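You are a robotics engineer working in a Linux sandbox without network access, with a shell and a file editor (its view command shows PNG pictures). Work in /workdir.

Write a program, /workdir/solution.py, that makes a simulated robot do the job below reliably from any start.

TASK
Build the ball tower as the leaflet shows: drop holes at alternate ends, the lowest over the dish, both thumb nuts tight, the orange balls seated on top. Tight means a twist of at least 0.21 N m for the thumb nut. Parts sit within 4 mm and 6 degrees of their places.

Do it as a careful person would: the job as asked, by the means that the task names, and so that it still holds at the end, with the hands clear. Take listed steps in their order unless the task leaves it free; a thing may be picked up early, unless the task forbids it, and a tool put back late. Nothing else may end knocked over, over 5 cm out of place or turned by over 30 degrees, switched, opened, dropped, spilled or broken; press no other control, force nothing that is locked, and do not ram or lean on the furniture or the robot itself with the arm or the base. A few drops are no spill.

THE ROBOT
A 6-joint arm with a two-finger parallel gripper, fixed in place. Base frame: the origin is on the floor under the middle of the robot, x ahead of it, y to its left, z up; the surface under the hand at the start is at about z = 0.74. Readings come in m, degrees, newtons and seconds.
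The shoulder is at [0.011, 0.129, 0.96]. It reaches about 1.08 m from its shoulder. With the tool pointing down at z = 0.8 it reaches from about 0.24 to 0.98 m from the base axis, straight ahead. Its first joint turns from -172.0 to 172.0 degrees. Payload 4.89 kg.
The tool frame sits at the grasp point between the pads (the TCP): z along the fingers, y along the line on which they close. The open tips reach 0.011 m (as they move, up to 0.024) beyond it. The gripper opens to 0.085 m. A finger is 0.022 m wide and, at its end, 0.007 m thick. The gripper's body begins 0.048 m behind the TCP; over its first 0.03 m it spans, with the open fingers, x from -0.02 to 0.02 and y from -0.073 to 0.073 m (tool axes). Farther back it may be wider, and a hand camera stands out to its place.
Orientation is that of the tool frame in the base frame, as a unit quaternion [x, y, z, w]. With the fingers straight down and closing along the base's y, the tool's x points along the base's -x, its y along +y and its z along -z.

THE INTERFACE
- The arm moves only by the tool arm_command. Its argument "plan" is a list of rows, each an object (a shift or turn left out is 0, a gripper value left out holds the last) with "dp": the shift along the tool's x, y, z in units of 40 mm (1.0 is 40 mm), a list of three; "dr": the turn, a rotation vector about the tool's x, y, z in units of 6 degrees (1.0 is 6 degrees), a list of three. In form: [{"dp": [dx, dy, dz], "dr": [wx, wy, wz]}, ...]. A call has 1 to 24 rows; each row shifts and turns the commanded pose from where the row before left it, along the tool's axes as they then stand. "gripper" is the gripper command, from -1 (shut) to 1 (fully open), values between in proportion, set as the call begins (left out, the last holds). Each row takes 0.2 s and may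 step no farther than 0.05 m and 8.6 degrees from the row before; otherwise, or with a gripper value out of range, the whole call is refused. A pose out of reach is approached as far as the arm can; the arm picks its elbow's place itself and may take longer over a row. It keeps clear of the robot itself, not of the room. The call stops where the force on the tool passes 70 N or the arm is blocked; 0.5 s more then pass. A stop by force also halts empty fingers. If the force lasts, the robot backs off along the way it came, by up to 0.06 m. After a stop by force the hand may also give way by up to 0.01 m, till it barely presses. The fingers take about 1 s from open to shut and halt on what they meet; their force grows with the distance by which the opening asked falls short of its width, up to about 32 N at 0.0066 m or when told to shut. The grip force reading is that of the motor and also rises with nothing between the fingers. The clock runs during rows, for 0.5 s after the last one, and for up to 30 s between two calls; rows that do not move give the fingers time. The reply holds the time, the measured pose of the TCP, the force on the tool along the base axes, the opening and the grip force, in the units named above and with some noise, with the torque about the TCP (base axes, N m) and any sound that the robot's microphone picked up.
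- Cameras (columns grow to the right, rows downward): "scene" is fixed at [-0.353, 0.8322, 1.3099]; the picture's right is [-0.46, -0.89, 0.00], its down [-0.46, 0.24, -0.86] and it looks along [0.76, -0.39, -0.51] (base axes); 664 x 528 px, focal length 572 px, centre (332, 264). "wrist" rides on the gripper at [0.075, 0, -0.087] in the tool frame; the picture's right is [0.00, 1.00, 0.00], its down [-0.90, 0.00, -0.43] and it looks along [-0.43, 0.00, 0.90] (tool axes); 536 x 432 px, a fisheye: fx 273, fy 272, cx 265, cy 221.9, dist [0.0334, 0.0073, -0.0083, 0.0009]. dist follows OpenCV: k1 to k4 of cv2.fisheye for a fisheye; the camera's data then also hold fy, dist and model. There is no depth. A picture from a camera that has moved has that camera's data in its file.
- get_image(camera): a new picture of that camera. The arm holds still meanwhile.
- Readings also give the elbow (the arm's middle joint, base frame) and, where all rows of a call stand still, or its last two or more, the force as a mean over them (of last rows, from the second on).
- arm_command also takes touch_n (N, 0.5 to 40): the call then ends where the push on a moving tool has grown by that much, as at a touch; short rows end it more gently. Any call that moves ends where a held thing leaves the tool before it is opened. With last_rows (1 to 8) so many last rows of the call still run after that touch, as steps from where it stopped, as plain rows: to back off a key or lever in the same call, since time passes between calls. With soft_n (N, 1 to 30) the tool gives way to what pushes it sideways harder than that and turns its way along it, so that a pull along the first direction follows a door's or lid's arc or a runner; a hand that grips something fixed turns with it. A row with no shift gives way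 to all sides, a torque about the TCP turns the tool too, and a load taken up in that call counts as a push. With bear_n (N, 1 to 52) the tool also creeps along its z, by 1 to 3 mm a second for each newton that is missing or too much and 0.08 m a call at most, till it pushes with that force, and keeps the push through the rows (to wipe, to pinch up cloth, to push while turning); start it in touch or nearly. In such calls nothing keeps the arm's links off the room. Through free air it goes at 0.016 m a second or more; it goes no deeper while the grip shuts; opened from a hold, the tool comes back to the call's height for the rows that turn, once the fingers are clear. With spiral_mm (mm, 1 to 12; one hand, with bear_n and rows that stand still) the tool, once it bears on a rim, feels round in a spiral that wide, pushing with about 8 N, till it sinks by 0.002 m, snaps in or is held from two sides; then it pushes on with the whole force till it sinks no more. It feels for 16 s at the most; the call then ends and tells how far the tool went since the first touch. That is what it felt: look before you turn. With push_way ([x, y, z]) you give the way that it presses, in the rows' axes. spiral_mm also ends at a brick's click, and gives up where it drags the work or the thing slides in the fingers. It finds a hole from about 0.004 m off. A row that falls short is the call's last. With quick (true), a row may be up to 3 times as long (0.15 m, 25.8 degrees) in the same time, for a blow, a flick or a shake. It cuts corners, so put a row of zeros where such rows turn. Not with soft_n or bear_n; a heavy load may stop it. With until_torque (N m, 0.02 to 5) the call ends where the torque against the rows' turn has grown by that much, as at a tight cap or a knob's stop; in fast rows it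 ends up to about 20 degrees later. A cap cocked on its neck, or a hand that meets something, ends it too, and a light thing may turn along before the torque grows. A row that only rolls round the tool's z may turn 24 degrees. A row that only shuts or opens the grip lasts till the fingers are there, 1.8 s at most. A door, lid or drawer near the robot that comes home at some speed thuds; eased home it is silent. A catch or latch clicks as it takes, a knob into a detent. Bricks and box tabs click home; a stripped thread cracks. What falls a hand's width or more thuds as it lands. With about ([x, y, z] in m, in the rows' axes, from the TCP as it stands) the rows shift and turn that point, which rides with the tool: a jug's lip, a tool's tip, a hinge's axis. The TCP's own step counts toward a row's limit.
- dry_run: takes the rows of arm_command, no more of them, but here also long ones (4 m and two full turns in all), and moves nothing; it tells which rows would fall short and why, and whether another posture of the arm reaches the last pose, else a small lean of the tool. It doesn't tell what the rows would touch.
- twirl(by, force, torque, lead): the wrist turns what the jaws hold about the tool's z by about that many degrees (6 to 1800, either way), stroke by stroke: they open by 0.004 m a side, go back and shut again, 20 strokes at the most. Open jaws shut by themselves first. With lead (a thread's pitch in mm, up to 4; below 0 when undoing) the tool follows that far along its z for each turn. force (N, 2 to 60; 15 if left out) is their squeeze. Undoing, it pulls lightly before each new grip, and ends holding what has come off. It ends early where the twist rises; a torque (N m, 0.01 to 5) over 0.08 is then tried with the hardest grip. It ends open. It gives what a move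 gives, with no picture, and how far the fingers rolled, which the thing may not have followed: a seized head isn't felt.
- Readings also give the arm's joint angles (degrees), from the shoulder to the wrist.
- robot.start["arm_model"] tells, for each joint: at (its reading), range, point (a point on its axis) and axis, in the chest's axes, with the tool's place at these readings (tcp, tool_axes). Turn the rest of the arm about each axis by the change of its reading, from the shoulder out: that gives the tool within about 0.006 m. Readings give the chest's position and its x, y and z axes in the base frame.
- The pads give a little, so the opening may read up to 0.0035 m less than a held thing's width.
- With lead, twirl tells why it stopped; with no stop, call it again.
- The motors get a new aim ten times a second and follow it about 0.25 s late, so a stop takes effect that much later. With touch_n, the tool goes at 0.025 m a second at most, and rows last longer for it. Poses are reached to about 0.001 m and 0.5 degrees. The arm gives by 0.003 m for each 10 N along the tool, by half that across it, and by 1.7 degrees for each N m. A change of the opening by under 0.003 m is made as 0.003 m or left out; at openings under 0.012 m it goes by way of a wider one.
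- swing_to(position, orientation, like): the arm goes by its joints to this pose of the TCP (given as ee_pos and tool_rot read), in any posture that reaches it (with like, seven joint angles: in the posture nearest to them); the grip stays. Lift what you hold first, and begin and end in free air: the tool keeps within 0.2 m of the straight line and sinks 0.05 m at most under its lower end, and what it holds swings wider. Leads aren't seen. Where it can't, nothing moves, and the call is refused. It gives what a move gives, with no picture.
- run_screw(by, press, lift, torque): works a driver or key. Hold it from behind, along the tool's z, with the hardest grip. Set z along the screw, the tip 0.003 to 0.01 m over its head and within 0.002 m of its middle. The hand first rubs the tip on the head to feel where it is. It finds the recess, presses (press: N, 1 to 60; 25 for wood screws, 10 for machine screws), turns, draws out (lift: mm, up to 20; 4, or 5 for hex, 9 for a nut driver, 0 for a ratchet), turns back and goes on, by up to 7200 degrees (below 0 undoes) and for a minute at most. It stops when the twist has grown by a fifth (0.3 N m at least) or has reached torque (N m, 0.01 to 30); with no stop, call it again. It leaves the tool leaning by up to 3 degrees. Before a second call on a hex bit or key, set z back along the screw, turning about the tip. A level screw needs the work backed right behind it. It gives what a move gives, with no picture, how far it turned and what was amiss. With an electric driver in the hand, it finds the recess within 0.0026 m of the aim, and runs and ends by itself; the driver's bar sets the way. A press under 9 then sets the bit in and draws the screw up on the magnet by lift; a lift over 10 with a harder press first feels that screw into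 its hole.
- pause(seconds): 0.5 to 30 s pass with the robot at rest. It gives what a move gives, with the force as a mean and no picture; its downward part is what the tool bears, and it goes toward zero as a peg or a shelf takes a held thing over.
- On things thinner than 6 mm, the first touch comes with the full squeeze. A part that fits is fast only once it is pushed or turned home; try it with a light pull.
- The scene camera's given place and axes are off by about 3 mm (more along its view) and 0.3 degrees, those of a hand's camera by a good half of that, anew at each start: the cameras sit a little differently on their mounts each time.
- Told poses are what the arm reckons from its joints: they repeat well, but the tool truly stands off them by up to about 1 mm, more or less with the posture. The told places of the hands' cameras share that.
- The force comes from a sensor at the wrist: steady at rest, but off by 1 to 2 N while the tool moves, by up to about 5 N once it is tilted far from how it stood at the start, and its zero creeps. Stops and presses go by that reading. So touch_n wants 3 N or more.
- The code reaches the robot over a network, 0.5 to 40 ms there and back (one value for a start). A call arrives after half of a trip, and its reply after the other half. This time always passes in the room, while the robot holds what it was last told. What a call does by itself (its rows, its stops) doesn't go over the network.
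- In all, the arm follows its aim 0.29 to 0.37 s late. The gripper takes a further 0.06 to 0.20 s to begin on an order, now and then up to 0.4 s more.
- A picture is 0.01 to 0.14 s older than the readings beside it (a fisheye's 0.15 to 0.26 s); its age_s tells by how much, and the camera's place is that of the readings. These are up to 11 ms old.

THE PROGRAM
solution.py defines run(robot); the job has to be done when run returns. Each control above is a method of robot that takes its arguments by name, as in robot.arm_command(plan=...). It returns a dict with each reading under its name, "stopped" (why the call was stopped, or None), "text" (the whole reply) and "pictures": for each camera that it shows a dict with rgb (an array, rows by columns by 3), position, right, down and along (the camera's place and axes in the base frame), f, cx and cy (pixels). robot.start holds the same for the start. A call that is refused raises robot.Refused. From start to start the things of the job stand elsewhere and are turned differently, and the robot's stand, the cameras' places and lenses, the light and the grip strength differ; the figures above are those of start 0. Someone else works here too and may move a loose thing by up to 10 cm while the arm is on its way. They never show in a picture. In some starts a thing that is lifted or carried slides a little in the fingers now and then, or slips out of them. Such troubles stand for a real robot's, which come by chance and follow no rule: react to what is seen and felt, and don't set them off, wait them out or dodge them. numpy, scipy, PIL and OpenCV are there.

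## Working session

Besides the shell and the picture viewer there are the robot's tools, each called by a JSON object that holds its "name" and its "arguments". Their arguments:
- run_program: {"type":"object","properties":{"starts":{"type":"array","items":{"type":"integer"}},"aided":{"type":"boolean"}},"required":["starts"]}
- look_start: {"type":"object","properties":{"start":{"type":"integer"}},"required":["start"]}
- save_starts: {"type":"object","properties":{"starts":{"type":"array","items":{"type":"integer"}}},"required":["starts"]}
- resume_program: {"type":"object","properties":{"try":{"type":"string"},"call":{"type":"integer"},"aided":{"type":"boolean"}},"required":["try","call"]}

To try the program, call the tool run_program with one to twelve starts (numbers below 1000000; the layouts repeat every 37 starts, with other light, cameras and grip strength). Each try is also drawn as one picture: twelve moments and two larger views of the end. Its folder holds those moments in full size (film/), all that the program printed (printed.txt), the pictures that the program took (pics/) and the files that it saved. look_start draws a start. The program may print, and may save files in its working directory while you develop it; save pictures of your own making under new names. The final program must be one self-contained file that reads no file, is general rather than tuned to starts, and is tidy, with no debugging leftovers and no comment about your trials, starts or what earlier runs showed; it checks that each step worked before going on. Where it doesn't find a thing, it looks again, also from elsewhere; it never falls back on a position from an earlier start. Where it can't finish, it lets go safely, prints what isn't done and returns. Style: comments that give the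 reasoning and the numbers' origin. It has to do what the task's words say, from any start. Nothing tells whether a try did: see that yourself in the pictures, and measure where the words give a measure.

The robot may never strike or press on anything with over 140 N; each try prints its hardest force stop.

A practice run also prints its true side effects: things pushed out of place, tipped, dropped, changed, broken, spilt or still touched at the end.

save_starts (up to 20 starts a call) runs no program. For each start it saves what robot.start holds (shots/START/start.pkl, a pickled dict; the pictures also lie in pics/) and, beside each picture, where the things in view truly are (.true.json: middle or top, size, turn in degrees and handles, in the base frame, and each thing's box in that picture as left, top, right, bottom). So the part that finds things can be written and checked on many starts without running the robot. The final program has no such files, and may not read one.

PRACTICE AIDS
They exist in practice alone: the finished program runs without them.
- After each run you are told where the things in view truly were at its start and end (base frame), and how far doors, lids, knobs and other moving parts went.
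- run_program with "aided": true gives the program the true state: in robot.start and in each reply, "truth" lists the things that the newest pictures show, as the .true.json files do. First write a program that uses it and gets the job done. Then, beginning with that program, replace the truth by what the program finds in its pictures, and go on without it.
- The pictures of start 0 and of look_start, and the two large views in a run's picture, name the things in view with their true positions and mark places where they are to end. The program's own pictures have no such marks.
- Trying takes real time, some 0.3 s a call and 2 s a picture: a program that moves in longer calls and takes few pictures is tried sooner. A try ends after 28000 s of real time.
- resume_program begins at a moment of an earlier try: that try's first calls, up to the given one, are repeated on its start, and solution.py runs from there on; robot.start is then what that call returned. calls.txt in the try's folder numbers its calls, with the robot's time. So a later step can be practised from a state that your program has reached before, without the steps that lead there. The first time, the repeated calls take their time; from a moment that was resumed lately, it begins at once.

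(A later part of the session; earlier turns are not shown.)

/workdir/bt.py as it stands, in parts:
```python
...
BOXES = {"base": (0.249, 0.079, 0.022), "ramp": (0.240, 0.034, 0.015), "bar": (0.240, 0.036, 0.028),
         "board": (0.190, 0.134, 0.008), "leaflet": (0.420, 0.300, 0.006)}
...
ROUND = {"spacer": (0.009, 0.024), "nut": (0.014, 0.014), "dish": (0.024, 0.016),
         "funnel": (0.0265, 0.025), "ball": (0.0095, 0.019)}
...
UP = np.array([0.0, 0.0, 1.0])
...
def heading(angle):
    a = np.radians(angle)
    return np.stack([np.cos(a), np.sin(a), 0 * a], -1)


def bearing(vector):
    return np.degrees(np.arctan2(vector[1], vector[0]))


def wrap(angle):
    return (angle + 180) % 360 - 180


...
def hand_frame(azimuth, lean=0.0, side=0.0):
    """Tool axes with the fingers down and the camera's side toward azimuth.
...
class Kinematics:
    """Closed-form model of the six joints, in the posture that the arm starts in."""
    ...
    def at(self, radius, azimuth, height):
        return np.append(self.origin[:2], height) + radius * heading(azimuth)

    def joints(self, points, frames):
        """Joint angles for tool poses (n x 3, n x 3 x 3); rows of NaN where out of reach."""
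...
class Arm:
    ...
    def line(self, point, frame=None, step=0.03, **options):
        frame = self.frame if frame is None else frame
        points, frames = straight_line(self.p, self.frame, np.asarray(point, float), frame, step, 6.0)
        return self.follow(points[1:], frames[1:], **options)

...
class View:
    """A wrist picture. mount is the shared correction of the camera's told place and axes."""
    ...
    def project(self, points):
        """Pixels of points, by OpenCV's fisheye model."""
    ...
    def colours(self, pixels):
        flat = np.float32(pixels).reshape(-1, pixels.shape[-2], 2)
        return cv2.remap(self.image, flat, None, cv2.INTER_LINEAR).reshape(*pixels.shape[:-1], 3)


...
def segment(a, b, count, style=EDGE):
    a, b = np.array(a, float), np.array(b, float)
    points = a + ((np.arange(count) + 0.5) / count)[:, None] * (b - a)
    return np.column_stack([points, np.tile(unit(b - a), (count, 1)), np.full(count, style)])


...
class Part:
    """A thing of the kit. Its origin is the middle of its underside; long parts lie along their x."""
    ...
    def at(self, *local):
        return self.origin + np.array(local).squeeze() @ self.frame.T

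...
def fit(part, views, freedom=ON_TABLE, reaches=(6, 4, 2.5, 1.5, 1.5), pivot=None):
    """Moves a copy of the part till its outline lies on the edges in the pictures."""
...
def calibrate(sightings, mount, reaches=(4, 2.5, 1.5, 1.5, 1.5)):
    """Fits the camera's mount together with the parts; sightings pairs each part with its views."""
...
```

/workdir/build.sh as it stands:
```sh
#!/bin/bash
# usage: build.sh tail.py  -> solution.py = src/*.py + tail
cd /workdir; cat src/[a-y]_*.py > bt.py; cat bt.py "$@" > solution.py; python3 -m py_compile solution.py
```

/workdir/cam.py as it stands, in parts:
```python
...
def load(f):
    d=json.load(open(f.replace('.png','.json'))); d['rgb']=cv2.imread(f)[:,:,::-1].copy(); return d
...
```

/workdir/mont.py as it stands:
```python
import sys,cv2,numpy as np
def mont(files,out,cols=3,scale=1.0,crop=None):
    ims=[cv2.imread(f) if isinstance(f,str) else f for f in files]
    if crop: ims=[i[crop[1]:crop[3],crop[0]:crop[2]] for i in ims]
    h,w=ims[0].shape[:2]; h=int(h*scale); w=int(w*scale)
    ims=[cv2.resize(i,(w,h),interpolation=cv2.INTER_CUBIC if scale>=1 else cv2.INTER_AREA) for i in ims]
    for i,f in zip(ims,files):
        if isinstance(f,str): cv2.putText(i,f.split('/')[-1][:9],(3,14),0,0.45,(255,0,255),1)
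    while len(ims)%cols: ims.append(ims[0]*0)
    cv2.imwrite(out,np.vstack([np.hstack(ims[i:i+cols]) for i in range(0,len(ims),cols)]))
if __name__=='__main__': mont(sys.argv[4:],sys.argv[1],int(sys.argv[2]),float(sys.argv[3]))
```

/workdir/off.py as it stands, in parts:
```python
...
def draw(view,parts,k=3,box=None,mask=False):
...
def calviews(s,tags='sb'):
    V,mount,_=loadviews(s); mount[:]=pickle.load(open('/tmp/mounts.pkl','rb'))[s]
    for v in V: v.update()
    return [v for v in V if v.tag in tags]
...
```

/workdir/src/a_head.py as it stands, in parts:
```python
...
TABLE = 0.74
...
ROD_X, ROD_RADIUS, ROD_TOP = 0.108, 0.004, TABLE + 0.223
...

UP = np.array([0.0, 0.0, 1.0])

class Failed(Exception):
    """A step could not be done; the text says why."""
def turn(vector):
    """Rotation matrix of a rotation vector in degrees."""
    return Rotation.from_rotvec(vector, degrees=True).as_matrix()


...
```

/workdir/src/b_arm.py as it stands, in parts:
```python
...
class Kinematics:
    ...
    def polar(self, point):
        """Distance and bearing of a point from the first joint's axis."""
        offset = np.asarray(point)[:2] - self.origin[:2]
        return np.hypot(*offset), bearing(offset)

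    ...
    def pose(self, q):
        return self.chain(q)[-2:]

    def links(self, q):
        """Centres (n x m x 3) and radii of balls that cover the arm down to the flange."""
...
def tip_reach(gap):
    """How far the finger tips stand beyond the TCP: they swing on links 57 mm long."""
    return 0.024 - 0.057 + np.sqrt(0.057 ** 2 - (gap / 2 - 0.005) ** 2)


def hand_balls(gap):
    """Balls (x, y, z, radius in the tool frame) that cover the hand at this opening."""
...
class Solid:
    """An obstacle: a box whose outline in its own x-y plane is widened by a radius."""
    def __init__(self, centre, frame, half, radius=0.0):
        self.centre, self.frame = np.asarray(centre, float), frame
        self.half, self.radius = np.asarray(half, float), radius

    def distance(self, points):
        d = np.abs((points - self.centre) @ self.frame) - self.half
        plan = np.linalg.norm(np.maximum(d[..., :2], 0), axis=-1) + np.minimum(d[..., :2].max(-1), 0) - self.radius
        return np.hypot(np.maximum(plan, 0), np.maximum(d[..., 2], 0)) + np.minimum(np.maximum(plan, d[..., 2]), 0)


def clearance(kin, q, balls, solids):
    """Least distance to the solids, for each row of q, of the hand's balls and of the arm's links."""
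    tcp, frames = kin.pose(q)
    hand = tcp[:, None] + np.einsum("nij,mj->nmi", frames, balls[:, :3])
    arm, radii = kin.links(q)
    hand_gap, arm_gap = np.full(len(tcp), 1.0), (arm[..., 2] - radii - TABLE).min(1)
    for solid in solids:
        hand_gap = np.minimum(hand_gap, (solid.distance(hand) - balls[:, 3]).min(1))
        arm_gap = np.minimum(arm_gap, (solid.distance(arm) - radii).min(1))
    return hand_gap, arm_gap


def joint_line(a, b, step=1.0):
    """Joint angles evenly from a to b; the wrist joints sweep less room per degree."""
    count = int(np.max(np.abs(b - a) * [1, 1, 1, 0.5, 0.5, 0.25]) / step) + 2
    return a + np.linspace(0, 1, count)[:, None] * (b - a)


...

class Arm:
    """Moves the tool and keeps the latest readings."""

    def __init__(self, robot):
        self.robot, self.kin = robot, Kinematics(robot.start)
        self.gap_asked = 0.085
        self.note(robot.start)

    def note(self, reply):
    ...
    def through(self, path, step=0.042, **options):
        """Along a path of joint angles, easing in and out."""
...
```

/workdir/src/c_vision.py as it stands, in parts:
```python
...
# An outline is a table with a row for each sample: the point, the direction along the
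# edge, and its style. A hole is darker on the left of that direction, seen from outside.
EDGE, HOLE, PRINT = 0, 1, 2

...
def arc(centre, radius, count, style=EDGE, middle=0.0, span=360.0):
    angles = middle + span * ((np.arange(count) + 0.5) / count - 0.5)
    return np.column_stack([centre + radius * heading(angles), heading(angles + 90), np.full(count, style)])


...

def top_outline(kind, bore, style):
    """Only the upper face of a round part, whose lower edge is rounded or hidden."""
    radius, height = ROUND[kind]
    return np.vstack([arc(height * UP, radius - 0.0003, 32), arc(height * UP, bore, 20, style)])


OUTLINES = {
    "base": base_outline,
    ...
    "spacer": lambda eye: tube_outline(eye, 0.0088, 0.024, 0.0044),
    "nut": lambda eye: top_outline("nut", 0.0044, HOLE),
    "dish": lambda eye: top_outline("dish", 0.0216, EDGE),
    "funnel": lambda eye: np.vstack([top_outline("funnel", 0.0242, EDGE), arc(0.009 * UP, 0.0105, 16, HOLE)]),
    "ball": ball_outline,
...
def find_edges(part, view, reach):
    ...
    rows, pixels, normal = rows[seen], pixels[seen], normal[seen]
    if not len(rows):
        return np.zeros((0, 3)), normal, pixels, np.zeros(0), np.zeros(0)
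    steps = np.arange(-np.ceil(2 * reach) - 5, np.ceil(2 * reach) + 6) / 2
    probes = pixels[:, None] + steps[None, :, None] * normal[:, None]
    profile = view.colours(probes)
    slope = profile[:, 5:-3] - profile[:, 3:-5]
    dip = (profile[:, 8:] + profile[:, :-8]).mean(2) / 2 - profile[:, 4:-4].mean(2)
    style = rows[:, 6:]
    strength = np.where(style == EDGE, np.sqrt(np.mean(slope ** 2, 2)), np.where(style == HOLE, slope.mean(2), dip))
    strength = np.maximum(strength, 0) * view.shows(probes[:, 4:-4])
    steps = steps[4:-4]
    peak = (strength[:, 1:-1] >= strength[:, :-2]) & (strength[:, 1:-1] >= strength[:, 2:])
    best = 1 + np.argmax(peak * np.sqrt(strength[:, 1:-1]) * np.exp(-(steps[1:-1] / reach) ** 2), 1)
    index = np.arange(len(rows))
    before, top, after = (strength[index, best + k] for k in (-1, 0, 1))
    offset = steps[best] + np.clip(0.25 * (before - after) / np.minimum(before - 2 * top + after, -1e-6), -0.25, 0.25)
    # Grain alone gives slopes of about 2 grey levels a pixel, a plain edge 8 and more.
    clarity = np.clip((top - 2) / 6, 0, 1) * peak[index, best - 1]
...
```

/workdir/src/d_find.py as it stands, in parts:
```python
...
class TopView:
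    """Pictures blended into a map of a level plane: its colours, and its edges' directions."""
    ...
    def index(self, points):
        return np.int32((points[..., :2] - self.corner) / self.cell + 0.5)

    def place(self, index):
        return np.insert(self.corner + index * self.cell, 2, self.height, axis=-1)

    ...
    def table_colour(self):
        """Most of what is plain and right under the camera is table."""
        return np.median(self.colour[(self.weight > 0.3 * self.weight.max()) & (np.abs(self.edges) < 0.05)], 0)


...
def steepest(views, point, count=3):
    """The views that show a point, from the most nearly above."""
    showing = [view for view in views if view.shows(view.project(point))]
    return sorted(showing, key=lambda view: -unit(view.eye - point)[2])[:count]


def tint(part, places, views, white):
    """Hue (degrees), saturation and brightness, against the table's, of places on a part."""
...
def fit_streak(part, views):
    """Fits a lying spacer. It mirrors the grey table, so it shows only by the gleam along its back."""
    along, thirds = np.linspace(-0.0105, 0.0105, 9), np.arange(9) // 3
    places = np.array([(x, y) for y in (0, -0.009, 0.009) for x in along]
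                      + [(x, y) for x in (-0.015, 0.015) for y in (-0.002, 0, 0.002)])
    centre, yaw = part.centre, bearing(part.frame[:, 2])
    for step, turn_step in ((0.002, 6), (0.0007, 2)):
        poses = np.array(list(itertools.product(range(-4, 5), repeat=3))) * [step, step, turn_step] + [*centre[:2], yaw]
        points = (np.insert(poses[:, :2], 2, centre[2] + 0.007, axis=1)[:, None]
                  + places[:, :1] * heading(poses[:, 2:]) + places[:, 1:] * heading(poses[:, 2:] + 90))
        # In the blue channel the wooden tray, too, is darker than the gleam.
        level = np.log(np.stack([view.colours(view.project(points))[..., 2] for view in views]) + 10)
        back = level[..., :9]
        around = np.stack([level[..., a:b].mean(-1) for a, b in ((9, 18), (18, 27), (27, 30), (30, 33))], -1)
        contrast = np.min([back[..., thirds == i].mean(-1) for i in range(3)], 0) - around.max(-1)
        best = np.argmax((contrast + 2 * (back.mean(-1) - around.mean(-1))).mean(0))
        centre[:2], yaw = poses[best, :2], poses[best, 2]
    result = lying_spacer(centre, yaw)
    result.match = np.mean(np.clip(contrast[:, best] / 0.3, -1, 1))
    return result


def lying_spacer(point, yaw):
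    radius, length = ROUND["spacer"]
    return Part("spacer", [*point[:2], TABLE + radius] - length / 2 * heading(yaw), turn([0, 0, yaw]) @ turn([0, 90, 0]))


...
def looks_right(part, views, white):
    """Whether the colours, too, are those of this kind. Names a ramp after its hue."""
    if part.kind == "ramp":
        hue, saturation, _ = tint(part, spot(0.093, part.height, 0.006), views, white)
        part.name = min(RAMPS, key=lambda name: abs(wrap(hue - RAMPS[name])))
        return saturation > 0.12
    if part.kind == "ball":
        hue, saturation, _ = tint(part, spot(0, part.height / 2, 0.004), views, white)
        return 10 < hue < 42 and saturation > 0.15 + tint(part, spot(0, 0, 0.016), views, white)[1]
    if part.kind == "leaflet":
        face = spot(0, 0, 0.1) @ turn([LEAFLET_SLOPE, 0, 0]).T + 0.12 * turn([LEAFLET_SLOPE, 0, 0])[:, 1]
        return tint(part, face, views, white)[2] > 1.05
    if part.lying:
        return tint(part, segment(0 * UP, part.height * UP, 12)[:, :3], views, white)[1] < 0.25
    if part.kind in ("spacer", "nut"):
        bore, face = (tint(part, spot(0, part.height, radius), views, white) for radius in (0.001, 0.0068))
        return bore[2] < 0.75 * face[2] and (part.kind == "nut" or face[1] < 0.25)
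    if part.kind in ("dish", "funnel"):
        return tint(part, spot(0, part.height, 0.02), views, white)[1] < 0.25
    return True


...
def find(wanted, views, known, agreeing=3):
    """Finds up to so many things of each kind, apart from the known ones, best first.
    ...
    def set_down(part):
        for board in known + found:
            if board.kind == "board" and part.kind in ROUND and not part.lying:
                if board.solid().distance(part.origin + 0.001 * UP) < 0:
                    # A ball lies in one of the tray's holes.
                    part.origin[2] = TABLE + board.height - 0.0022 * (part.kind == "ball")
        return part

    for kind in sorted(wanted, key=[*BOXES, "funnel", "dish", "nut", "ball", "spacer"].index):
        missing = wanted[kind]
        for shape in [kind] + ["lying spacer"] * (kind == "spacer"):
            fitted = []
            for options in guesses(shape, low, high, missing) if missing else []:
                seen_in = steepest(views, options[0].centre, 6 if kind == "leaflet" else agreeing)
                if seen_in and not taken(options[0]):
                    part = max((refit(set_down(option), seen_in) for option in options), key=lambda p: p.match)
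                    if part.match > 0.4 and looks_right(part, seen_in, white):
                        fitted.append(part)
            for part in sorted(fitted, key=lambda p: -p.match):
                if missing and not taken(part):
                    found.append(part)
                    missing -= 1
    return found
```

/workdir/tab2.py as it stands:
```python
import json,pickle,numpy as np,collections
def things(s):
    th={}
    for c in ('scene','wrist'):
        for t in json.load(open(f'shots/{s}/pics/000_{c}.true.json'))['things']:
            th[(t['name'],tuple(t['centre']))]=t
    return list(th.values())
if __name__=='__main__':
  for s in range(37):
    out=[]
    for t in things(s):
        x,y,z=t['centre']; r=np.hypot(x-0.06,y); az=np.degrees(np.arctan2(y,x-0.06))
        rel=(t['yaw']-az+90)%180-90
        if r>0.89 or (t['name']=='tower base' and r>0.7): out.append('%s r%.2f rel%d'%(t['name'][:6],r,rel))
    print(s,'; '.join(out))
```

```bash
cd /workdir; python3 - <<'E'
s=open('src/c_vision.py').read()
s=s.replace('''# edge, and its style. A hole is darker on the left of that direction, seen from outside.
EDGE, HOLE, PRINT = 0, 1, 2''','''# edge, and its style: any edge, one that is darker on its left, a dark line or a bright line.
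EDGE, HOLE, PRINT, RIM = range(4)''')
s=s.replace('''    style = rows[:, 6:]
    strength = np.where(style == EDGE, np.sqrt(np.mean(slope ** 2, 2)), np.where(style == HOLE, slope.mean(2), dip))
''','''    strength = np.choose(np.int32(rows[:, 6:]), [np.sqrt(np.mean(slope ** 2, 2)), slope.mean(2), dip, -dip])
''')
a=s.index('def top_outline'); b=s.index('OUTLINES = {')
s=s[:a]+'''def nut_outline(eye):
    """Only the upper face: the lower edge is rounded and stands on a collar."""
    top = ROUND["nut"][1] * UP
    return np.vstack([arc(top, 0.0136, 32), arc(top, 0.0044, 20, HOLE)])


def rim_outline(eye, kind):
    """The white rim, 2.4 mm thick, of dish or funnel. From afar it is one line."""
    radius, height = ROUND[kind]
    if np.linalg.norm(eye) > 0.2:
        return arc(height * UP, radius - 0.0012, 40, RIM)
    return np.vstack([arc(height * UP, radius, 32), arc(height * UP, radius - 0.0024, 32)])


'''+s[b:]
s=s.replace('''lambda eye: top_outline("nut", 0.0044, HOLE)''','nut_outline').replace('''top_outline("dish", 0.0216, EDGE)''','rim_outline(eye, "dish")').replace('''top_outline("funnel", 0.0242, EDGE)''','rim_outline(eye, "funnel")')
open('src/c_vision.py','w').write(s)
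s=open('src/d_find.py').read()
s=s.replace('''key=[*BOXES, "funnel", "dish", "nut", "ball", "spacer"].index''','''key=["leaflet", "base", "board", "ramp", "bar", "funnel", "dish", "nut", "ball", "spacer"].index''')
s=s.replace("part.match > 0.4 and","part.match > 0.5 and")
s=s.replace("return tint(part, face, views, white)[2] > 1.05","return part.match > 0.7 and tint(part, face, views, white)[2] > 1")
open('src/d_find.py','w').write(s)
E
./build.sh; cat > /tmp/d6.py <<'E'
import sys,time; sys.path.insert(0,'/workdir')
from off import *
KIT=dict(base=1,ramp=4,bar=1,board=1,leaflet=2,funnel=1,dish=1,nut=2,ball=2,spacer=8); ims=[]
for s in (0,5,8,9,12,13,16,30):
    V=calviews(s); t=time.time(); F=find({k:n+2 for k,n in KIT.items()},V,[]); T=things(s)
    def ok(p):
        t=min(T,key=lambda t:np.hypot(*(p.centre-t['centre'])[:2])); d=np.hypot(*(p.centre-t['centre'])[:2])
        if d>.005:
            if p.lying: ims.append(draw(steepest(V,p.centre)[0],[p],3,(p.centre,200,200)))
            return '?' if p.kind not in('board','leaflet','funnel','nut') else ''
        if p.kind in BOXES and abs(wrap(p.yaw-t['yaw']))>3: return '!'
        return ''
    print(s,'%.1fs'%(time.time()-t),' '.join('%s%s%s%d'%(p.name[:3],'L'*int(p.lying),ok(p),100*p.match) for p in F))
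if ims: mont(ims,'v/m.png',7)
E
python3 /tmp/d6.py
```

```text
0 5.4s lea92 bas85 boa90 red88 yel84 blu83 gre74 bar76 fun72 dis84 nut86 nut83 bal?87 bal86 spa83 spa82 spa81 spa81 spa80 spa80 spa78 spaL?91 spaL?89 spaL88
5 5.4s lea93 bas91 boa89 red93 yel91 blu90 gre81 bar88 fun70 dis83 nut91 nut88 bal?91 bal90 spa91 spa89 spa87 spa87 spa87 spa86 spa85 spaL92 spaL?91 spaL?90
8 4.9s lea83 bas90 boa93 boa50 blu88 yel85 red85 gre81 bar83 fun83 dis85 nut86 nut80 nut50 bal?89 bal89 spa88 spa87 spa86 spa86 spa86 spa84 spa81 spaL?100 spaL?91 spaL91
9 5.5s lea91 bas91 boa90 yel92 blu91 gre87 red83 bar92 fun66 dis81 nut91 nut85 bal89 bal?88 spa90 spa90 spa90 spa90 spa89 spa89 spa88 spaL100 spaL?95 spaL?65
12 5.9s lea91 bas91 boa91 blu92 yel92 red91 gre87 bar90 fun80 dis81 nut91 nut89 bal?90 bal88 spa90 spa90 spa90 spa88 spa87 spa86 spa85 spa84 spaL?99 spaL?97
13 7.5s lea86 bas91 boa93 yel93 blu88 gre87 red83 bar92 fun69 dis75 nut88 nut87 bal91 bal?89 spa91 spa88 spa87 spa85 spa85 spa83 spa82 spa73 spaL?99 spaL?94
16 6.3s lea94 bas90 boa93 red93 yel93 blu86 gre81 bar91 fun73 dis82 nut92 nut88 bal?87 bal81 spa89 spa88 spa88 spa87 spa87 spa86 spa84 spaL97 spaL?95 spaL?94
30 5.3s lea91 lea89 bas91 boa92 red94 blu93 gre87 yel83 bar88 fun76 dis84 nut89 nut88 bal?92 bal88 spa88 spa86 spa85 spa85 spa85 spa84 spa84 spa84 spaL?93 spaL?90
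```

View /workdir/v/m.png

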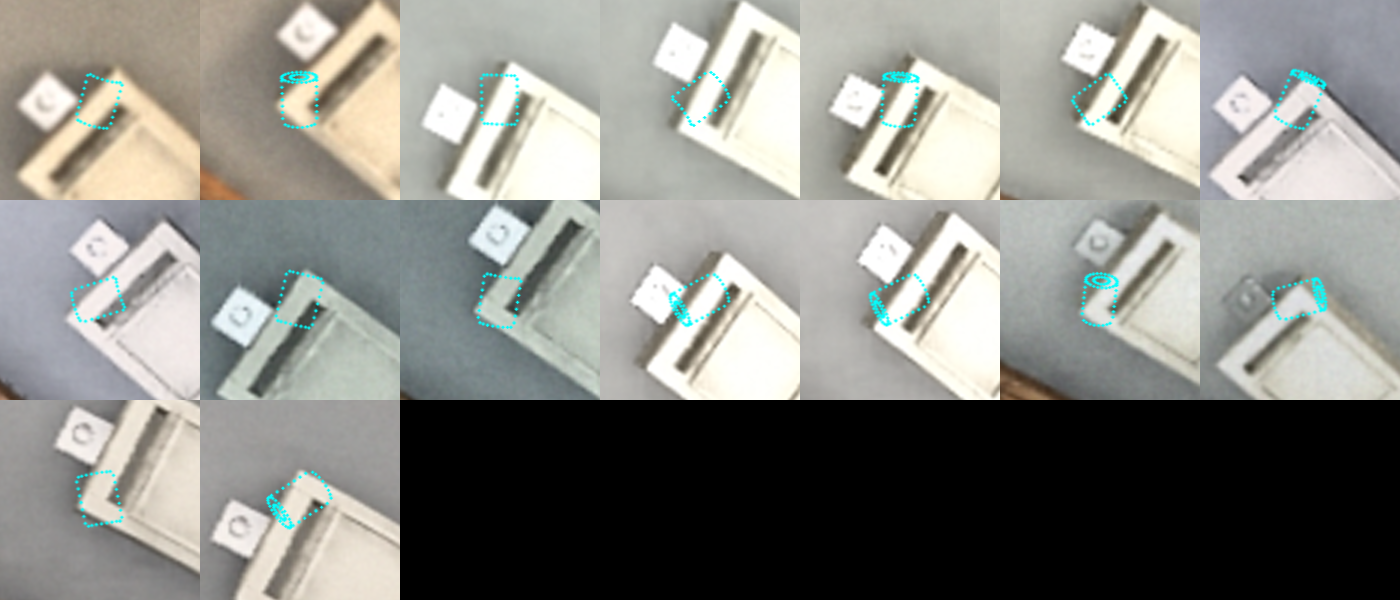

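```bash
cd /workdir; python3 - <<'E'
s=open('src/d_find.py').read()
a=s.index('    along, thirds = np.linspace'); b=s.index('    result = lying_spacer(centre, yaw)')
s=s[:a]+'''    groups = [segment([x, 0, 0], [x + 0.008, 0, 0], 4) for x in (-0.012, -0.004, 0.004)]
    groups += [segment([-0.012, y, 0], [0.012, y, 0], 4) for y in (-0.009, 0.009)]
    groups += [segment([x, -0.003, 0], [x, 0.003, 0], 4) for x in (-0.015, 0.015)]
    groups += [arc(0 * UP, 0.023, 4, EDGE, middle, 60) for middle in range(0, 360, 60)]
    places = np.vstack(groups)
    centre, yaw = part.centre, bearing(part.frame[:, 2])
    for step, turn_step in ((0.002, 6), (0.0007, 2)):
        poses = np.array(list(itertools.product(range(-3, 4), repeat=3))) * [step, step, turn_step] + [*centre[:2], yaw]
        points = (np.insert(poses[:, :2], 2, centre[2] + 0.007, axis=1)[:, None]
                  + places[:, :1] * heading(poses[:, 2:]) + places[:, 1:2] * heading(poses[:, 2:] + 90))
        # In the blue channel the wooden tray, too, is darker than the gleam.
        level = np.log(np.stack([view.colours(view.project(points))[..., 2] for view in views]) + 10)
        level = level.reshape(len(views), len(poses), -1, 4).mean(-1)
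        contrast = level[..., :3].min(-1) - level[..., 3:].max(-1)
        best = np.argmax((contrast + 2 * (level[..., :3].mean(-1) - level[..., 3:7].mean(-1))).mean(0))
        centre[:2], yaw = poses[best, :2], poses[best, 2]
'''+s[b:]
s=s.replace("contrast[:, best] / 0.3","contrast[:, best] / 0.25")
open('src/d_find.py','w').write(s)
E
./build.sh; python3 /tmp/d6.py | sed 's/lea.*spa[0-9][0-9]//'; python3 - <<'E'
import sys; sys.path.insert(0,'/workdir')
from off import *
st=pickle.load(open('/workdir/shots/0/start.pkl','rb')); k=Kinematics(st); print(k.limits, k.origin,k.hand,k.link,k.offsets)
for a in (0,90,150,180,210,270): print(a,k.joints(k.at(.6,30,1.),hand_frame(30+a)))
E
```

```text
0 5.4s  spaL87 spaL?52
5 5.6s  spaL65
8 5.6s  spaL91 spaL?66 spaL?57
9 6.4s  spaL94
12 5.8s  spaL?55
13 5.3s  spaL?65 spaL?52
16 5.5s  spaL99 spaL?64
30 5.7s 
[[-167.  167.]
 [ -92.  109.]
 [   8.  161.]
 [ -63.  270.]
 [-167.  167.]
 [-172.  172.]] [0.06 0.   0.96] 0.24204279999999997 0.09997507788972355 [0.14 0.01 0.13]
0 [[ 17.1   15.57  93.4  108.97  90.   167.1 ]]
90 [[ 17.1   15.57  93.4  108.97  90.    77.1 ]]
150 [[ 17.1   15.57  93.4  108.97  90.    17.1 ]]
180 [[ 17.1   15.57  93.4  108.97  90.   -12.9 ]]
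210 [[ 17.1   15.57  93.4  108.97  90.   -42.9 ]]
270 [[  17.1    15.57   93.4   108.97   90.   -102.9 ]]
```

```bash
cd /workdir
python3 - <<'E'
s=open('/workdir/src/b_arm.py').read()
a=s.index('def clearance('); b=s.index('def joint_line(')
s=s[:a]+'''def clearance(kin, q, balls, solids):
    """Least distance to the solids, for each row of q, of the hand's balls and of the arm's links."""
    tcp, frames = kin.pose(q)
    hand = tcp[:, None] + np.einsum("nij,mj->nmi", frames, balls[:, :3])
    arm, radii = kin.links(q)
    # Finger tips work right down at the table, so only the bigger balls keep their distance from it.
    hand_gap = np.min(hand[..., 2] - balls[:, 3] - TABLE + 0.05 * (balls[:, 3] < 0.015), 1)
    arm_gap = (arm[..., 2] - radii - TABLE).min(1)
    for solid in solids:
        near = solid.distance(tcp) < (0.16 if solid.top < TABLE + 0.04 else 0.4)
        hand_gap[near] = np.minimum(hand_gap[near], (solid.distance(hand[near]) - balls[:, 3]).min(1))
        if solid.top > TABLE + 0.04:
            arm_gap = np.minimum(arm_gap, (solid.distance(arm) - radii).min(1))
    return hand_gap, arm_gap


'''+s[b:]
s=s.replace('''        self.half, self.radius = np.asarray(half, float), radius
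''','''        self.half, self.radius = np.asarray(half, float), radius
        self.top = self.centre[2] + np.abs(frame[2]) @ self.half
''')
a=s.index('class Arm:')
s=s[:a]+'''def route(kin, start, goal, balls, solids):
    """Joint angles to pass through from start to goal, or None. Long ways go over the top of things."""
    ends, frames = kin.pose([start, goal])
    end_gaps = np.minimum(*clearance(kin, np.array([start, goal]), balls, solids))

    def is_clear(a, b):
        path = joint_line(a, b)
        away = np.linalg.norm(kin.pose(path)[0][:, None] - ends, axis=2)
        # Moving, the arm lags and strays; near the two ends it is slow and may be as close as there.
        wanted = np.minimum(0.02, np.min(np.minimum(end_gaps, 0.012) - 0.004 + 0.08 * away, 1))
        return np.all(np.minimum(*clearance(kin, path, balls, solids)) > wanted)

    if (np.hypot(*(ends[0] - ends[1])[:2]) < 0.05 or ends[:, 2].min() > TRAVEL - 0.06) and is_clear(start, goal):
        return [goal]

    def ways_up(q, point, frame):
        radius, azimuth = kin.polar(point)
        upright = hand_frame(bearing(np.cross(frame[:, 1], -UP)))
        for back, rise, aside in itertools.product((0, 0.05, 0.1, 0.18, 0.3), (0, 0.06), (0, 8, -8, 16, -16)):
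            for axes in (frame, upright):
                above = kin.joints(kin.at(radius - back, azimuth + aside, TRAVEL + rise), turn([0, 0, aside]) @ axes)[0]
                if not np.isnan(above[0]) and is_clear(q, above):
                    yield above

    for count in (1, 12):
        firsts, lasts = (list(itertools.islice(ways_up(*end), count)) for end in zip((start, goal), ends, frames))
        for first, last in itertools.product(firsts, lasts):
            if is_clear(first, last):
                return [first] * int(ends[0, 2] < TRAVEL - 0.06 or not is_clear(start, last)) + [last, goal]
            points, axes = kin.pose((first + last) / 2)
            middle = kin.joints(kin.at(0.55, kin.polar(points[0])[1], TRAVEL + 0.08), axes)[0]
            if not np.isnan(middle[0]) and is_clear(first, middle) and is_clear(middle, last):
                return [first, middle, last, goal]
    return None


'''+s[a:]
open('/workdir/src/b_arm.py','w').write(s)
s=open('/workdir/src/a_head.py').read()
s=s.replace('''UP = np.array''','''KIT = {"base": 1, "ramp": 4, "bar": 1, "spacer": 8, "nut": 2, "dish": 1, "funnel": 1, "ball": 2}
TRAVEL = 1.06                       # TCP height at which a held part clears rods and leaflet

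UP = np.array''')
open('/workdir/src/a_head.py','w').write(s)
E
cat > src/e_bench.py <<'E'


# --------------------------------------------------------------------------------------
# What lies where, and how the hand can get at it
# --------------------------------------------------------------------------------------

class Bench:
    """The base with what is built on it, the loose things, and a map of the other clutter."""

    def __init__(self, kin):
        self.kin, self.base, self.things = kin, None, []
        self.stack = BOXES["base"][2]       # height of what is built so far
        self.map = self.room_map = None

    def note_clutter(self, views):
        """Whatever is not plain grey table and not a known thing counts as clutter."""
        self.map = top = TopView(views, TABLE + 0.008, 0.002)
        _, saturation, value = cv2.split(cv2.cvtColor(top.colour / top.table_colour(), cv2.COLOR_RGB2HSV))
        blocked = ndimage.binary_opening((np.abs(top.edges) > 0.7) | (saturation > 0.25) | (value > 1.5) | (value < 0.3))
        cells = np.argwhere(blocked)
        for part in [self.base] + self.things:
            blocked[tuple(cells[part.solid().distance(top.place(cells)) < 0.014].T)] = False
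        self.room_map = ndimage.distance_transform_edt(np.pad(~blocked[1:-1, 1:-1], 1)) * top.cell

    def room(self, points):
        """Distance over the table from these points to the nearest clutter."""
        index = np.clip(self.map.index(points), 0, np.array(self.room_map.shape) - 1)
        return self.room_map[index[..., 0], index[..., 1]]

    def tower(self):
        base, rod_half = self.base, (ROD_TOP - TABLE) / 2
        solids = [Solid(base.at(x, 0, rod_half), base.frame, [0, 0, rod_half], ROD_RADIUS) for x in (-ROD_X, ROD_X)]
        return solids + [base.solid(), Solid(base.at(0, 0, self.stack / 2), base.frame, [0.12, 0.018, self.stack / 2])]

    def solids(self, but=None):
        return [part.solid() for part in self.things if part is not but] + (self.tower() if self.base else [])

    def trouble(self, points, frames, gap, rise, solids):
        """For each hand pose, how tight it is to come down to it by rise: 0 is roomy, inf impossible."""
        balls = hand_balls(gap)
        cost = np.zeros(len(points))
        for height in np.linspace(0, rise, 4):
            alive = np.flatnonzero(np.isfinite(cost))
            q = self.kin.joints(points[alive] + height * UP, frames[alive])
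            reached = ~np.isnan(q[:, 0])
            cost[alive[~reached]] = np.inf
            alive, q = alive[reached], q[reached]
            hand, arm = clearance(self.kin, q, balls, solids)
            tight = 4 * np.maximum(0, 1 - hand / 0.008) ** 2 + 4 * np.maximum(0, 1 - arm / 0.025) ** 2
            # Stay off the last joint's stops and the stretched elbow, to leave room for corrections.
            tight += np.abs(q[:, 5]) / 400 + np.maximum(0, np.abs(q[:, 5]) - 150) / 15 + np.maximum(0, 22 - q[:, 2]) / 7
            cost[alive] = np.where((hand > 0.001) & (arm > 0.003), np.maximum(cost[alive], tight), np.inf)
        # The clutter is up to about 30 mm high.
        centres = points[:, None] + np.einsum("nij,mj->nmi", frames, balls[:, :3])
        gaps = np.maximum(self.room(centres), centres[..., 2] - TABLE - 0.03) - balls[:, 3]
        return cost + np.clip(1 - gaps.min(1) / 0.008, 0, 2)


class Grip:
    """A way to hold a part: the hand's pose, its opening on the way down, and the width held."""

    def __init__(self, part, spot, frame, width, bite, opening, cost=0.0):
        self.frame, self.width, self.opening, self.cost = frame, width, opening, cost
        # The finger tips' lowest corner, open or shut, stays bite above what the part stands on.
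        corners = np.array([(x, y * (gap / 2 + 0.007), tip_reach(gap))
                            for x in (-0.011, 0.011) for y in (-1, 1) for gap in (width, opening)])
        self.point = spot - (tip_reach(width) - 0.005) * frame[:, 2]
        self.point[2] = (TABLE if part.lying else part.origin[2]) + bite - np.min(corners @ frame[2])

    def holding(self, part):
        """The part in the tool's frame."""
        return Part(part.kind, (part.origin - self.point) @ self.frame, self.frame.T @ part.frame, part.name)


# How far above a part's underside the finger tips stay. On a spacer that clears the tray's
# pegs; on nut, funnel and ball it clears the top bar once they are seated.
BITE = {"spacer": 0.012, "nut": 0.004, "dish": 0.003, "funnel": 0.013, "ball": 0.0045, "ramp": 0.002, "bar": 0.012}


def firm_grips(part):
    """Grips with the pads flat on the part's sides, so that it stays just as it lay."""
    if part.lying:
        return []
    leans = [0] if part.kind == "nut" else [0, 6, -6, 12, -12, 18, -18, 24, -24, 32, -32, 40, -40]
    if part.kind in ROUND:
        width = 2 * ROUND[part.kind][0]
        ways = [(azimuth, 0.0) for azimuth in range(0, 360, 15)]
    else:
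        width = BOXES[part.kind][1]
        ways = [(part.yaw + flip, offset) for flip in (0, 180) for offset in (-0.02, -0.035, -0.05, 0, 0.02, 0.035)]
    return [Grip(part, part.origin + offset * heading(azimuth), hand_frame(azimuth, lean), width, BITE[part.kind],
                 width + play, abs(lean) / 12 + abs(offset) / 0.03 + (play < 0.01))
            for azimuth, offset in ways for lean in leans for play in (0.016, 0.007)]


def loose_grips(part):
    """Grips that are only good for moving a part to where a firm one can be had."""
    if part.lying:
        # Leaning by about half a right angle one way, the hand stands it up by leaning the other way.
        axis = bearing(part.frame[:, 2])
        return [Grip(part, part.centre + np.sign(lean) * 0.002 * heading(azimuth), hand_frame(azimuth, lean), 0.018, 0.0015, 0.034,
                     abs(abs(lean + 7) - 45) / 10)
                for azimuth in (axis, axis + 180) for lean in (-65, -58, -52, -45, -38, 25, 32, 38, 45)]
    if part.kind in ROUND:
        width = 2 * ROUND[part.kind][0]
        return [Grip(part, part.origin, hand_frame(azimuth, lean), width, BITE[part.kind], width + 0.014, abs(lean) / 12)
                for azimuth in range(0, 360, 15) for lean in range(-48, 49, 8)]
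    width, grips = BOXES[part.kind][1], []
    for flip, lean, side, x in itertools.product((0, 180), range(-45, 46, 15), range(-36, 37, 4), (0, 0.03, -0.03, 0.06, -0.06, 0.09, -0.09)):
        frame, cost = hand_frame(part.yaw + flip, lean, side), abs(lean) / 20 + abs(side) / 6 + abs(x) / 0.04
        grip = Grip(part, part.at(x, 0, 0), frame, width, BITE[part.kind] * (side == 0) + 0.0015 * (side != 0), width + 0.01, cost)
        # Tipped sideways, the upper finger has to come down beside the part, too.
        upper_tip = grip.point[2] + tip_reach(width) * frame[2, 2] + abs(frame[2, 1]) * width / 2 - 0.006 * abs(frame[2, 0])
        if upper_tip < part.origin[2] + part.height - 0.005:
            grips.append(grip)
        elif part.kind == "ramp" and 0 <= x <= 0.06 and abs(lean) <= 15:
            # Else it goes into the channel, and the two take the wall on the hand's side.
            wall = -np.sign(frame[:, 2] @ part.frame[:, 1]) * 0.0138
            grips.append(Grip(part, part.at(x, wall, 0), frame, 0.0065, 0.0015, 0.017, cost + 1))
    return grips


def hand_poses(held, targets):
    """Where the hand has to be for the held part to be at each target."""
    frames = np.array([target.frame @ held.frame.T for target in targets])
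    return np.array([target.origin for target in targets]) - frames @ held.origin, frames


def turned_ways(target):
    """A round part is as well placed however it is turned about its axis."""
    if target.kind not in ROUND:
        return [target]
    return [Part(target.kind, target.origin, turn([0, 0, yaw]), target.name) for yaw in range(0, 360, 15)]
E
cat > src/f_work.py <<'E'


# --------------------------------------------------------------------------------------
# Looking, travelling, picking up and putting down
# --------------------------------------------------------------------------------------

class Worker:
    """The arm, its camera and what is known of the bench."""

    def __init__(self, robot):
        self.robot, self.arm = robot, Arm(robot)
        self.kin, self.bench = self.arm.kin, Bench(self.arm.kin)
        self.mount = np.zeros(6)
        self.held = None                    # the part in the fingers, in the tool's frame

    def look(self):
        picture = self.robot.get_image(camera="wrist")["pictures"]["wrist"]
        return View(picture, self.arm.p, self.arm.frame, self.arm.gap, self.mount)

    def bulk(self, gap):
        """Balls that cover the hand and what it holds."""
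        balls = list(hand_balls(gap))
        if self.held and self.held.kind in ROUND:
            radius, height = ROUND[self.held.kind]
            balls.append([*self.held.centre, np.hypot(radius, height / 2)])
        elif self.held:
            balls += [[*self.held.at(x, 0, self.held.height / 2), 0.021] for x in np.linspace(-0.108, 0.108, 11)]
        return np.array(balls)

    def travel(self, point, frame, gap=None, still=3):
        """To a pose by a clear way. False if there is none."""
        arm, goal = self.arm, self.kin.joints(point, frame)[0]
        if np.isnan(goal[0]):
            return False
        stops = route(self.kin, arm.q, goal, self.bulk(max(gap or 0, arm.gap)), self.bench.solids())
        if stops is None:
            return False
        for q in stops:
            if q is goal or np.abs(q - goal).max() > 1 and np.abs(q - arm.q).max() > 1:
                if not arm.through(joint_line(arm.q, q), still=still * (q is goal), gap=gap):
                    raise Failed("the arm was stopped on its way: " + arm.stopped)
        return True

    def sweep(self, rings):
        """Pictures from above, on arcs round the robot that face where the scene camera is aimed."""
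        scene = self.robot.start["pictures"]["scene"]
        middle = self.kin.polar(scene["position"] + scene["along"] * (0.85 - scene["position"][2]) / scene["along"][2])[1]
        views = []
        for radius, azimuths in rings:
            for azimuth in middle + np.array(azimuths):
                if self.travel(self.kin.at(radius, azimuth, TRAVEL), hand_frame(azimuth + 180), gap=0.085):
                    views.append(self.look())
        return views

    def views_of_base(self, turns):
        base, views = self.bench.base, []
        for azimuth in sorted(base.yaw + np.array(turns), key=lambda a: wrap(a - 180 - self.kin.polar(base.origin)[1])):
            if self.travel(base.origin + 0.285 * UP - 0.02 * heading(azimuth), hand_frame(azimuth), gap=0.085):
                views.append(self.look())
        return views

    def survey(self):
        """Finds the kit, and on the way how the camera really sits on the hand."""
        bench = self.bench
        self.arm.line([*self.arm.p[:2], TRAVEL])
        views = self.sweep([(0.55, range(-48, 43, 18)), (0.8, range(39, -40, -13))])
        # Till the mount is known, two views do not agree, so each thing is fitted in one.
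        large = find({"leaflet": 2, "base": 1, "board": 1, "ramp": 4, "bar": 1}, views, [], agreeing=1)
        bench.base = next(part for part in large if part.kind == "base")
        bench.things = [part for part in large if part is not bench.base]
        rolled = self.views_of_base((0, 90, 180, 270))
        calibrate([(part, steepest(views, part.centre, 4) + steepest(rolled, part.centre, 4))
                   for part in large if part.kind != "leaflet"], self.mount, (8, 6, 4, 2.5, 1.5, 1.5, 1.5))
        views += rolled
        found = find({**KIT, "leaflet": 2, "board": 1}, views, [])
        bench.base = fit(next(part for part in found if part.kind == "base"), rolled, reaches=(2.5, 1.5, 1.5))
        bench.things = [part for part in found if part.kind != "base"]
        bench.note_clutter(views)
        return views
E
cat > t/survey2.py <<'E'

def run(robot):
    import pickle,time
    w=Worker(robot); log=[]; look=w.look
    def lk():
        v=look(); log.append(('s' if len(log)<13 else 'b',v.data,w.arm.p,w.arm.frame,w.arm.gap)); pickle.dump((log,None),open('log.pkl','wb')); return v
    w.look=lk
    w.survey(); b=w.bench
    pickle.dump((w.mount,[(p.kind,p.origin,p.frame,p.name,p.match) for p in [b.base]+b.things]),open('found.pkl','wb'))
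    print(len(log),len(b.things),min(p.match for p in b.things).round(2))
E
./build.sh t/survey2.py; cat > /tmp/d9.py <<'E'
import sys,time; sys.path.insert(0,'/workdir')
from off import *
ims=[]
for s in (0,8,13,16):
    V=calviews(s); kin=Kinematics(pickle.load(open(f'shots/{s}/start.pkl','rb'))); b=Bench(kin)
    F=find({**KIT,'leaflet':2,'board':1},V,[]); b.base=[p for p in F if p.kind=='base'][0]; b.things=[p for p in F if p.kind!='base']; b.note_clutter(V)
    im=np.uint8(b.map.colour)[:,:,::-1].copy(); im[b.room_map==0]=im[b.room_map==0]//2+np.array([100,0,100],np.uint8); ims.append(cv2.copyMakeBorder(im,0,900,0,900,0)[:720,:760])
mont(ims,'v/m.png',2,.8)
E
python3 /tmp/d9.py
```

```text
(no output)
```

View /workdir/v/m.png

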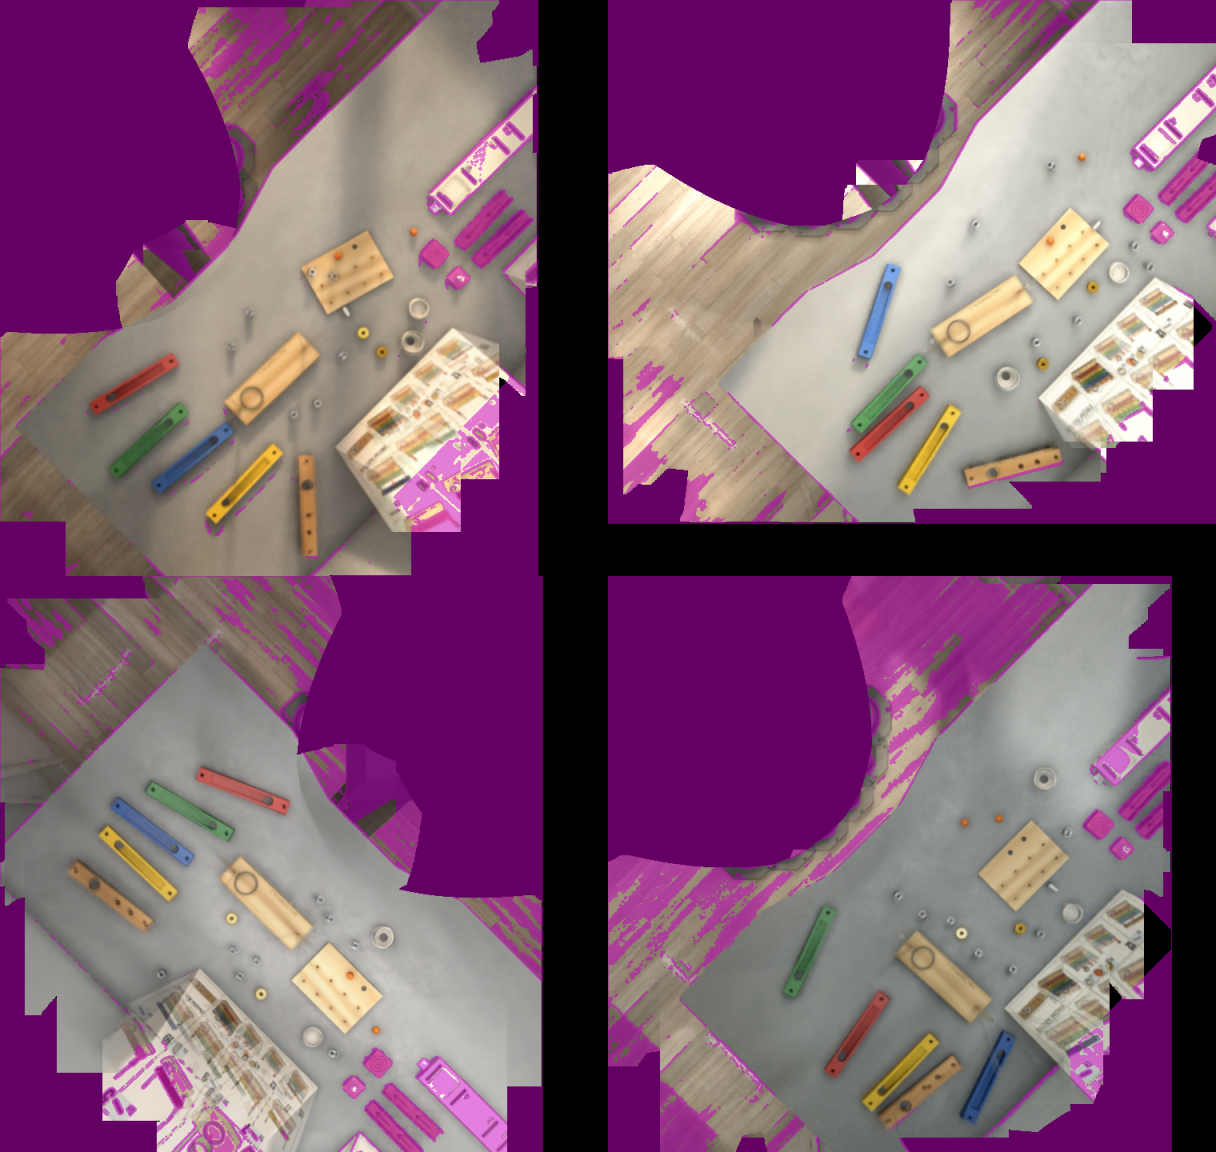

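```bash
cd /workdir; sed -i 's/(saturation > 0.25) | (value > 1.5)/(saturation > 0.14) | (value > 1.5)/' src/e_bench.py; ./build.sh t/survey2.py
```

```text
(no output)
```

{"name": "run_program", "arguments": {"starts": [38,39]}}

```text
start 38: the program ran to its end; ended at 60 s after 36 calls; force stops 0; side effects: none; picture: runs/011_start38/film.png
truly, at the start (base frame, m): tower base middle [0.695, 0.389, 0.851], turned -148.0 degrees; catch dish middle [0.453, 0.737, 0.748], turned 134.0 degrees; metal spacer middle [0.449, 0.6, 0.76], turned 21.0 degrees; metal spacer middle [0.372, 0.759, 0.752], turned 134.0 degrees; red tower ramp middle [0.817, 0.214, 0.747], turned -49.0 degrees; metal spacer middle [0.346, 0.409, 0.752], turned -63.0 degrees; metal spacer middle [0.601, 0.514, 0.752], turned -35.0 degrees; yellow tower ramp middle [0.924, 0.3, 0.747], turned -44.0 degrees; metal spacer middle [0.529, 0.71, 0.752], turned 100.0 degrees; metal spacer middle [0.314, 0.497, 0.752], turned 18.0 degrees; green tower ramp middle [0.667, 0.054, 0.747], turned 174.0 degrees; metal spacer middle [0.604, 0.459, 0.752], turned -125.0 degrees; metal spacer middle [0.564, 0.417, 0.752], turned -32.0 degrees; blue tower ramp middle [0.868, 0.271, 0.747], turned 131.0 degrees; top bar middle [0.977, 0.467, 0.754], turned -5.0 degrees; orange ball middle [0.2, 0.603, 0.749], turned -144.0 degrees
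truly, at the end (base frame, m): tower base middle [0.695, 0.389, 0.851], turned -148.0 degrees; catch dish middle [0.453, 0.737, 0.748], turned 134.0 degrees; metal spacer middle [0.449, 0.6, 0.76], turned 21.0 degrees; metal spacer middle [0.372, 0.759, 0.752], turned 134.0 degrees; red tower ramp middle [0.817, 0.214, 0.747], turned -49.0 degrees; metal spacer middle [0.346, 0.409, 0.752], turned -63.0 degrees; metal spacer middle [0.601, 0.514, 0.752], turned -35.0 degrees; yellow tower ramp middle [0.924, 0.3, 0.747], turned -44.0 degrees; metal spacer middle [0.529, 0.71, 0.752], turned 100.0 degrees; metal spacer middle [0.314, 0.497, 0.752], turned 18.0 degrees; green tower ramp middle [0.667, 0.054, 0.747], turned 174.0 degrees; metal spacer middle [0.604, 0.459, 0.752], turned -125.0 degrees; metal spacer middle [0.564, 0.417, 0.752], turned -32.0 degrees; blue tower ramp middle [0.868, 0.271, 0.747], turned 131.0 degrees; top bar middle [0.977, 0.467, 0.754], turned -5.0 degrees; orange ball middle [0.2, 0.603, 0.749], turned -144.0 degrees
17 20 0.67

start 39: the program ran to its end; ended at 59 s after 36 calls; force stops 0; side effects: none; picture: runs/011_start39/film.png
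truly, at the start (base frame, m): tower base middle [0.369, 0.372, 0.851], turned -123.0 degrees; catch dish middle [0.307, 0.831, 0.748], turned 79.0 degrees; metal spacer middle [0.224, 0.467, 0.752], turned -144.0 degrees; metal spacer middle [0.521, 0.509, 0.752], turned -179.0 degrees; red tower ramp middle [0.716, 0.264, 0.747], turned -47.0 degrees; metal spacer middle [0.468, 0.645, 0.752], turned -132.0 degrees; metal spacer middle [0.592, 0.44, 0.752], turned 78.0 degrees; yellow tower ramp middle [0.793, 0.445, 0.747], turned 133.0 degrees; metal spacer middle [0.285, 0.616, 0.76], turned 119.0 degrees; metal spacer middle [0.158, 0.699, 0.752], turned -131.0 degrees; green tower ramp middle [0.578, 0.279, 0.747], turned 141.0 degrees; metal spacer middle [0.353, 0.493, 0.752], turned 37.0 degrees; metal spacer middle [0.119, 0.8, 0.752], turned 25.0 degrees; blue tower ramp middle [0.751, 0.368, 0.747], turned 132.0 degrees; top bar middle [0.678, 0.568, 0.754], turned 38.0 degrees; orange ball middle [0.245, 0.523, 0.749], turned -13.0 degrees
truly, at the end (base frame, m): tower base middle [0.369, 0.372, 0.851], turned -123.0 degrees; catch dish middle [0.307, 0.831, 0.748], turned 79.0 degrees; metal spacer middle [0.224, 0.467, 0.752], turned -144.0 degrees; metal spacer middle [0.521, 0.509, 0.752], turned -179.0 degrees; red tower ramp middle [0.716, 0.264, 0.747], turned -47.0 degrees; metal spacer middle [0.468, 0.645, 0.752], turned -132.0 degrees; metal spacer middle [0.592, 0.44, 0.752], turned 78.0 degrees; yellow tower ramp middle [0.793, 0.445, 0.747], turned 133.0 degrees; metal spacer middle [0.285, 0.616, 0.76], turned 119.0 degrees; metal spacer middle [0.158, 0.699, 0.752], turned -131.0 degrees; green tower ramp middle [0.578, 0.279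, 0.747], turned 141.0 degrees; metal spacer middle [0.353, 0.493, 0.752], turned 37.0 degrees; metal spacer middle [0.119, 0.8, 0.752], turned 25.0 degrees; blue tower ramp middle [0.751, 0.368, 0.747], turned 132.0 degrees; top bar middle [0.678, 0.568, 0.754], turned 38.0 degrees; orange ball middle [0.245, 0.523, 0.749], turned -13.0 degrees
17 21 0.68
```

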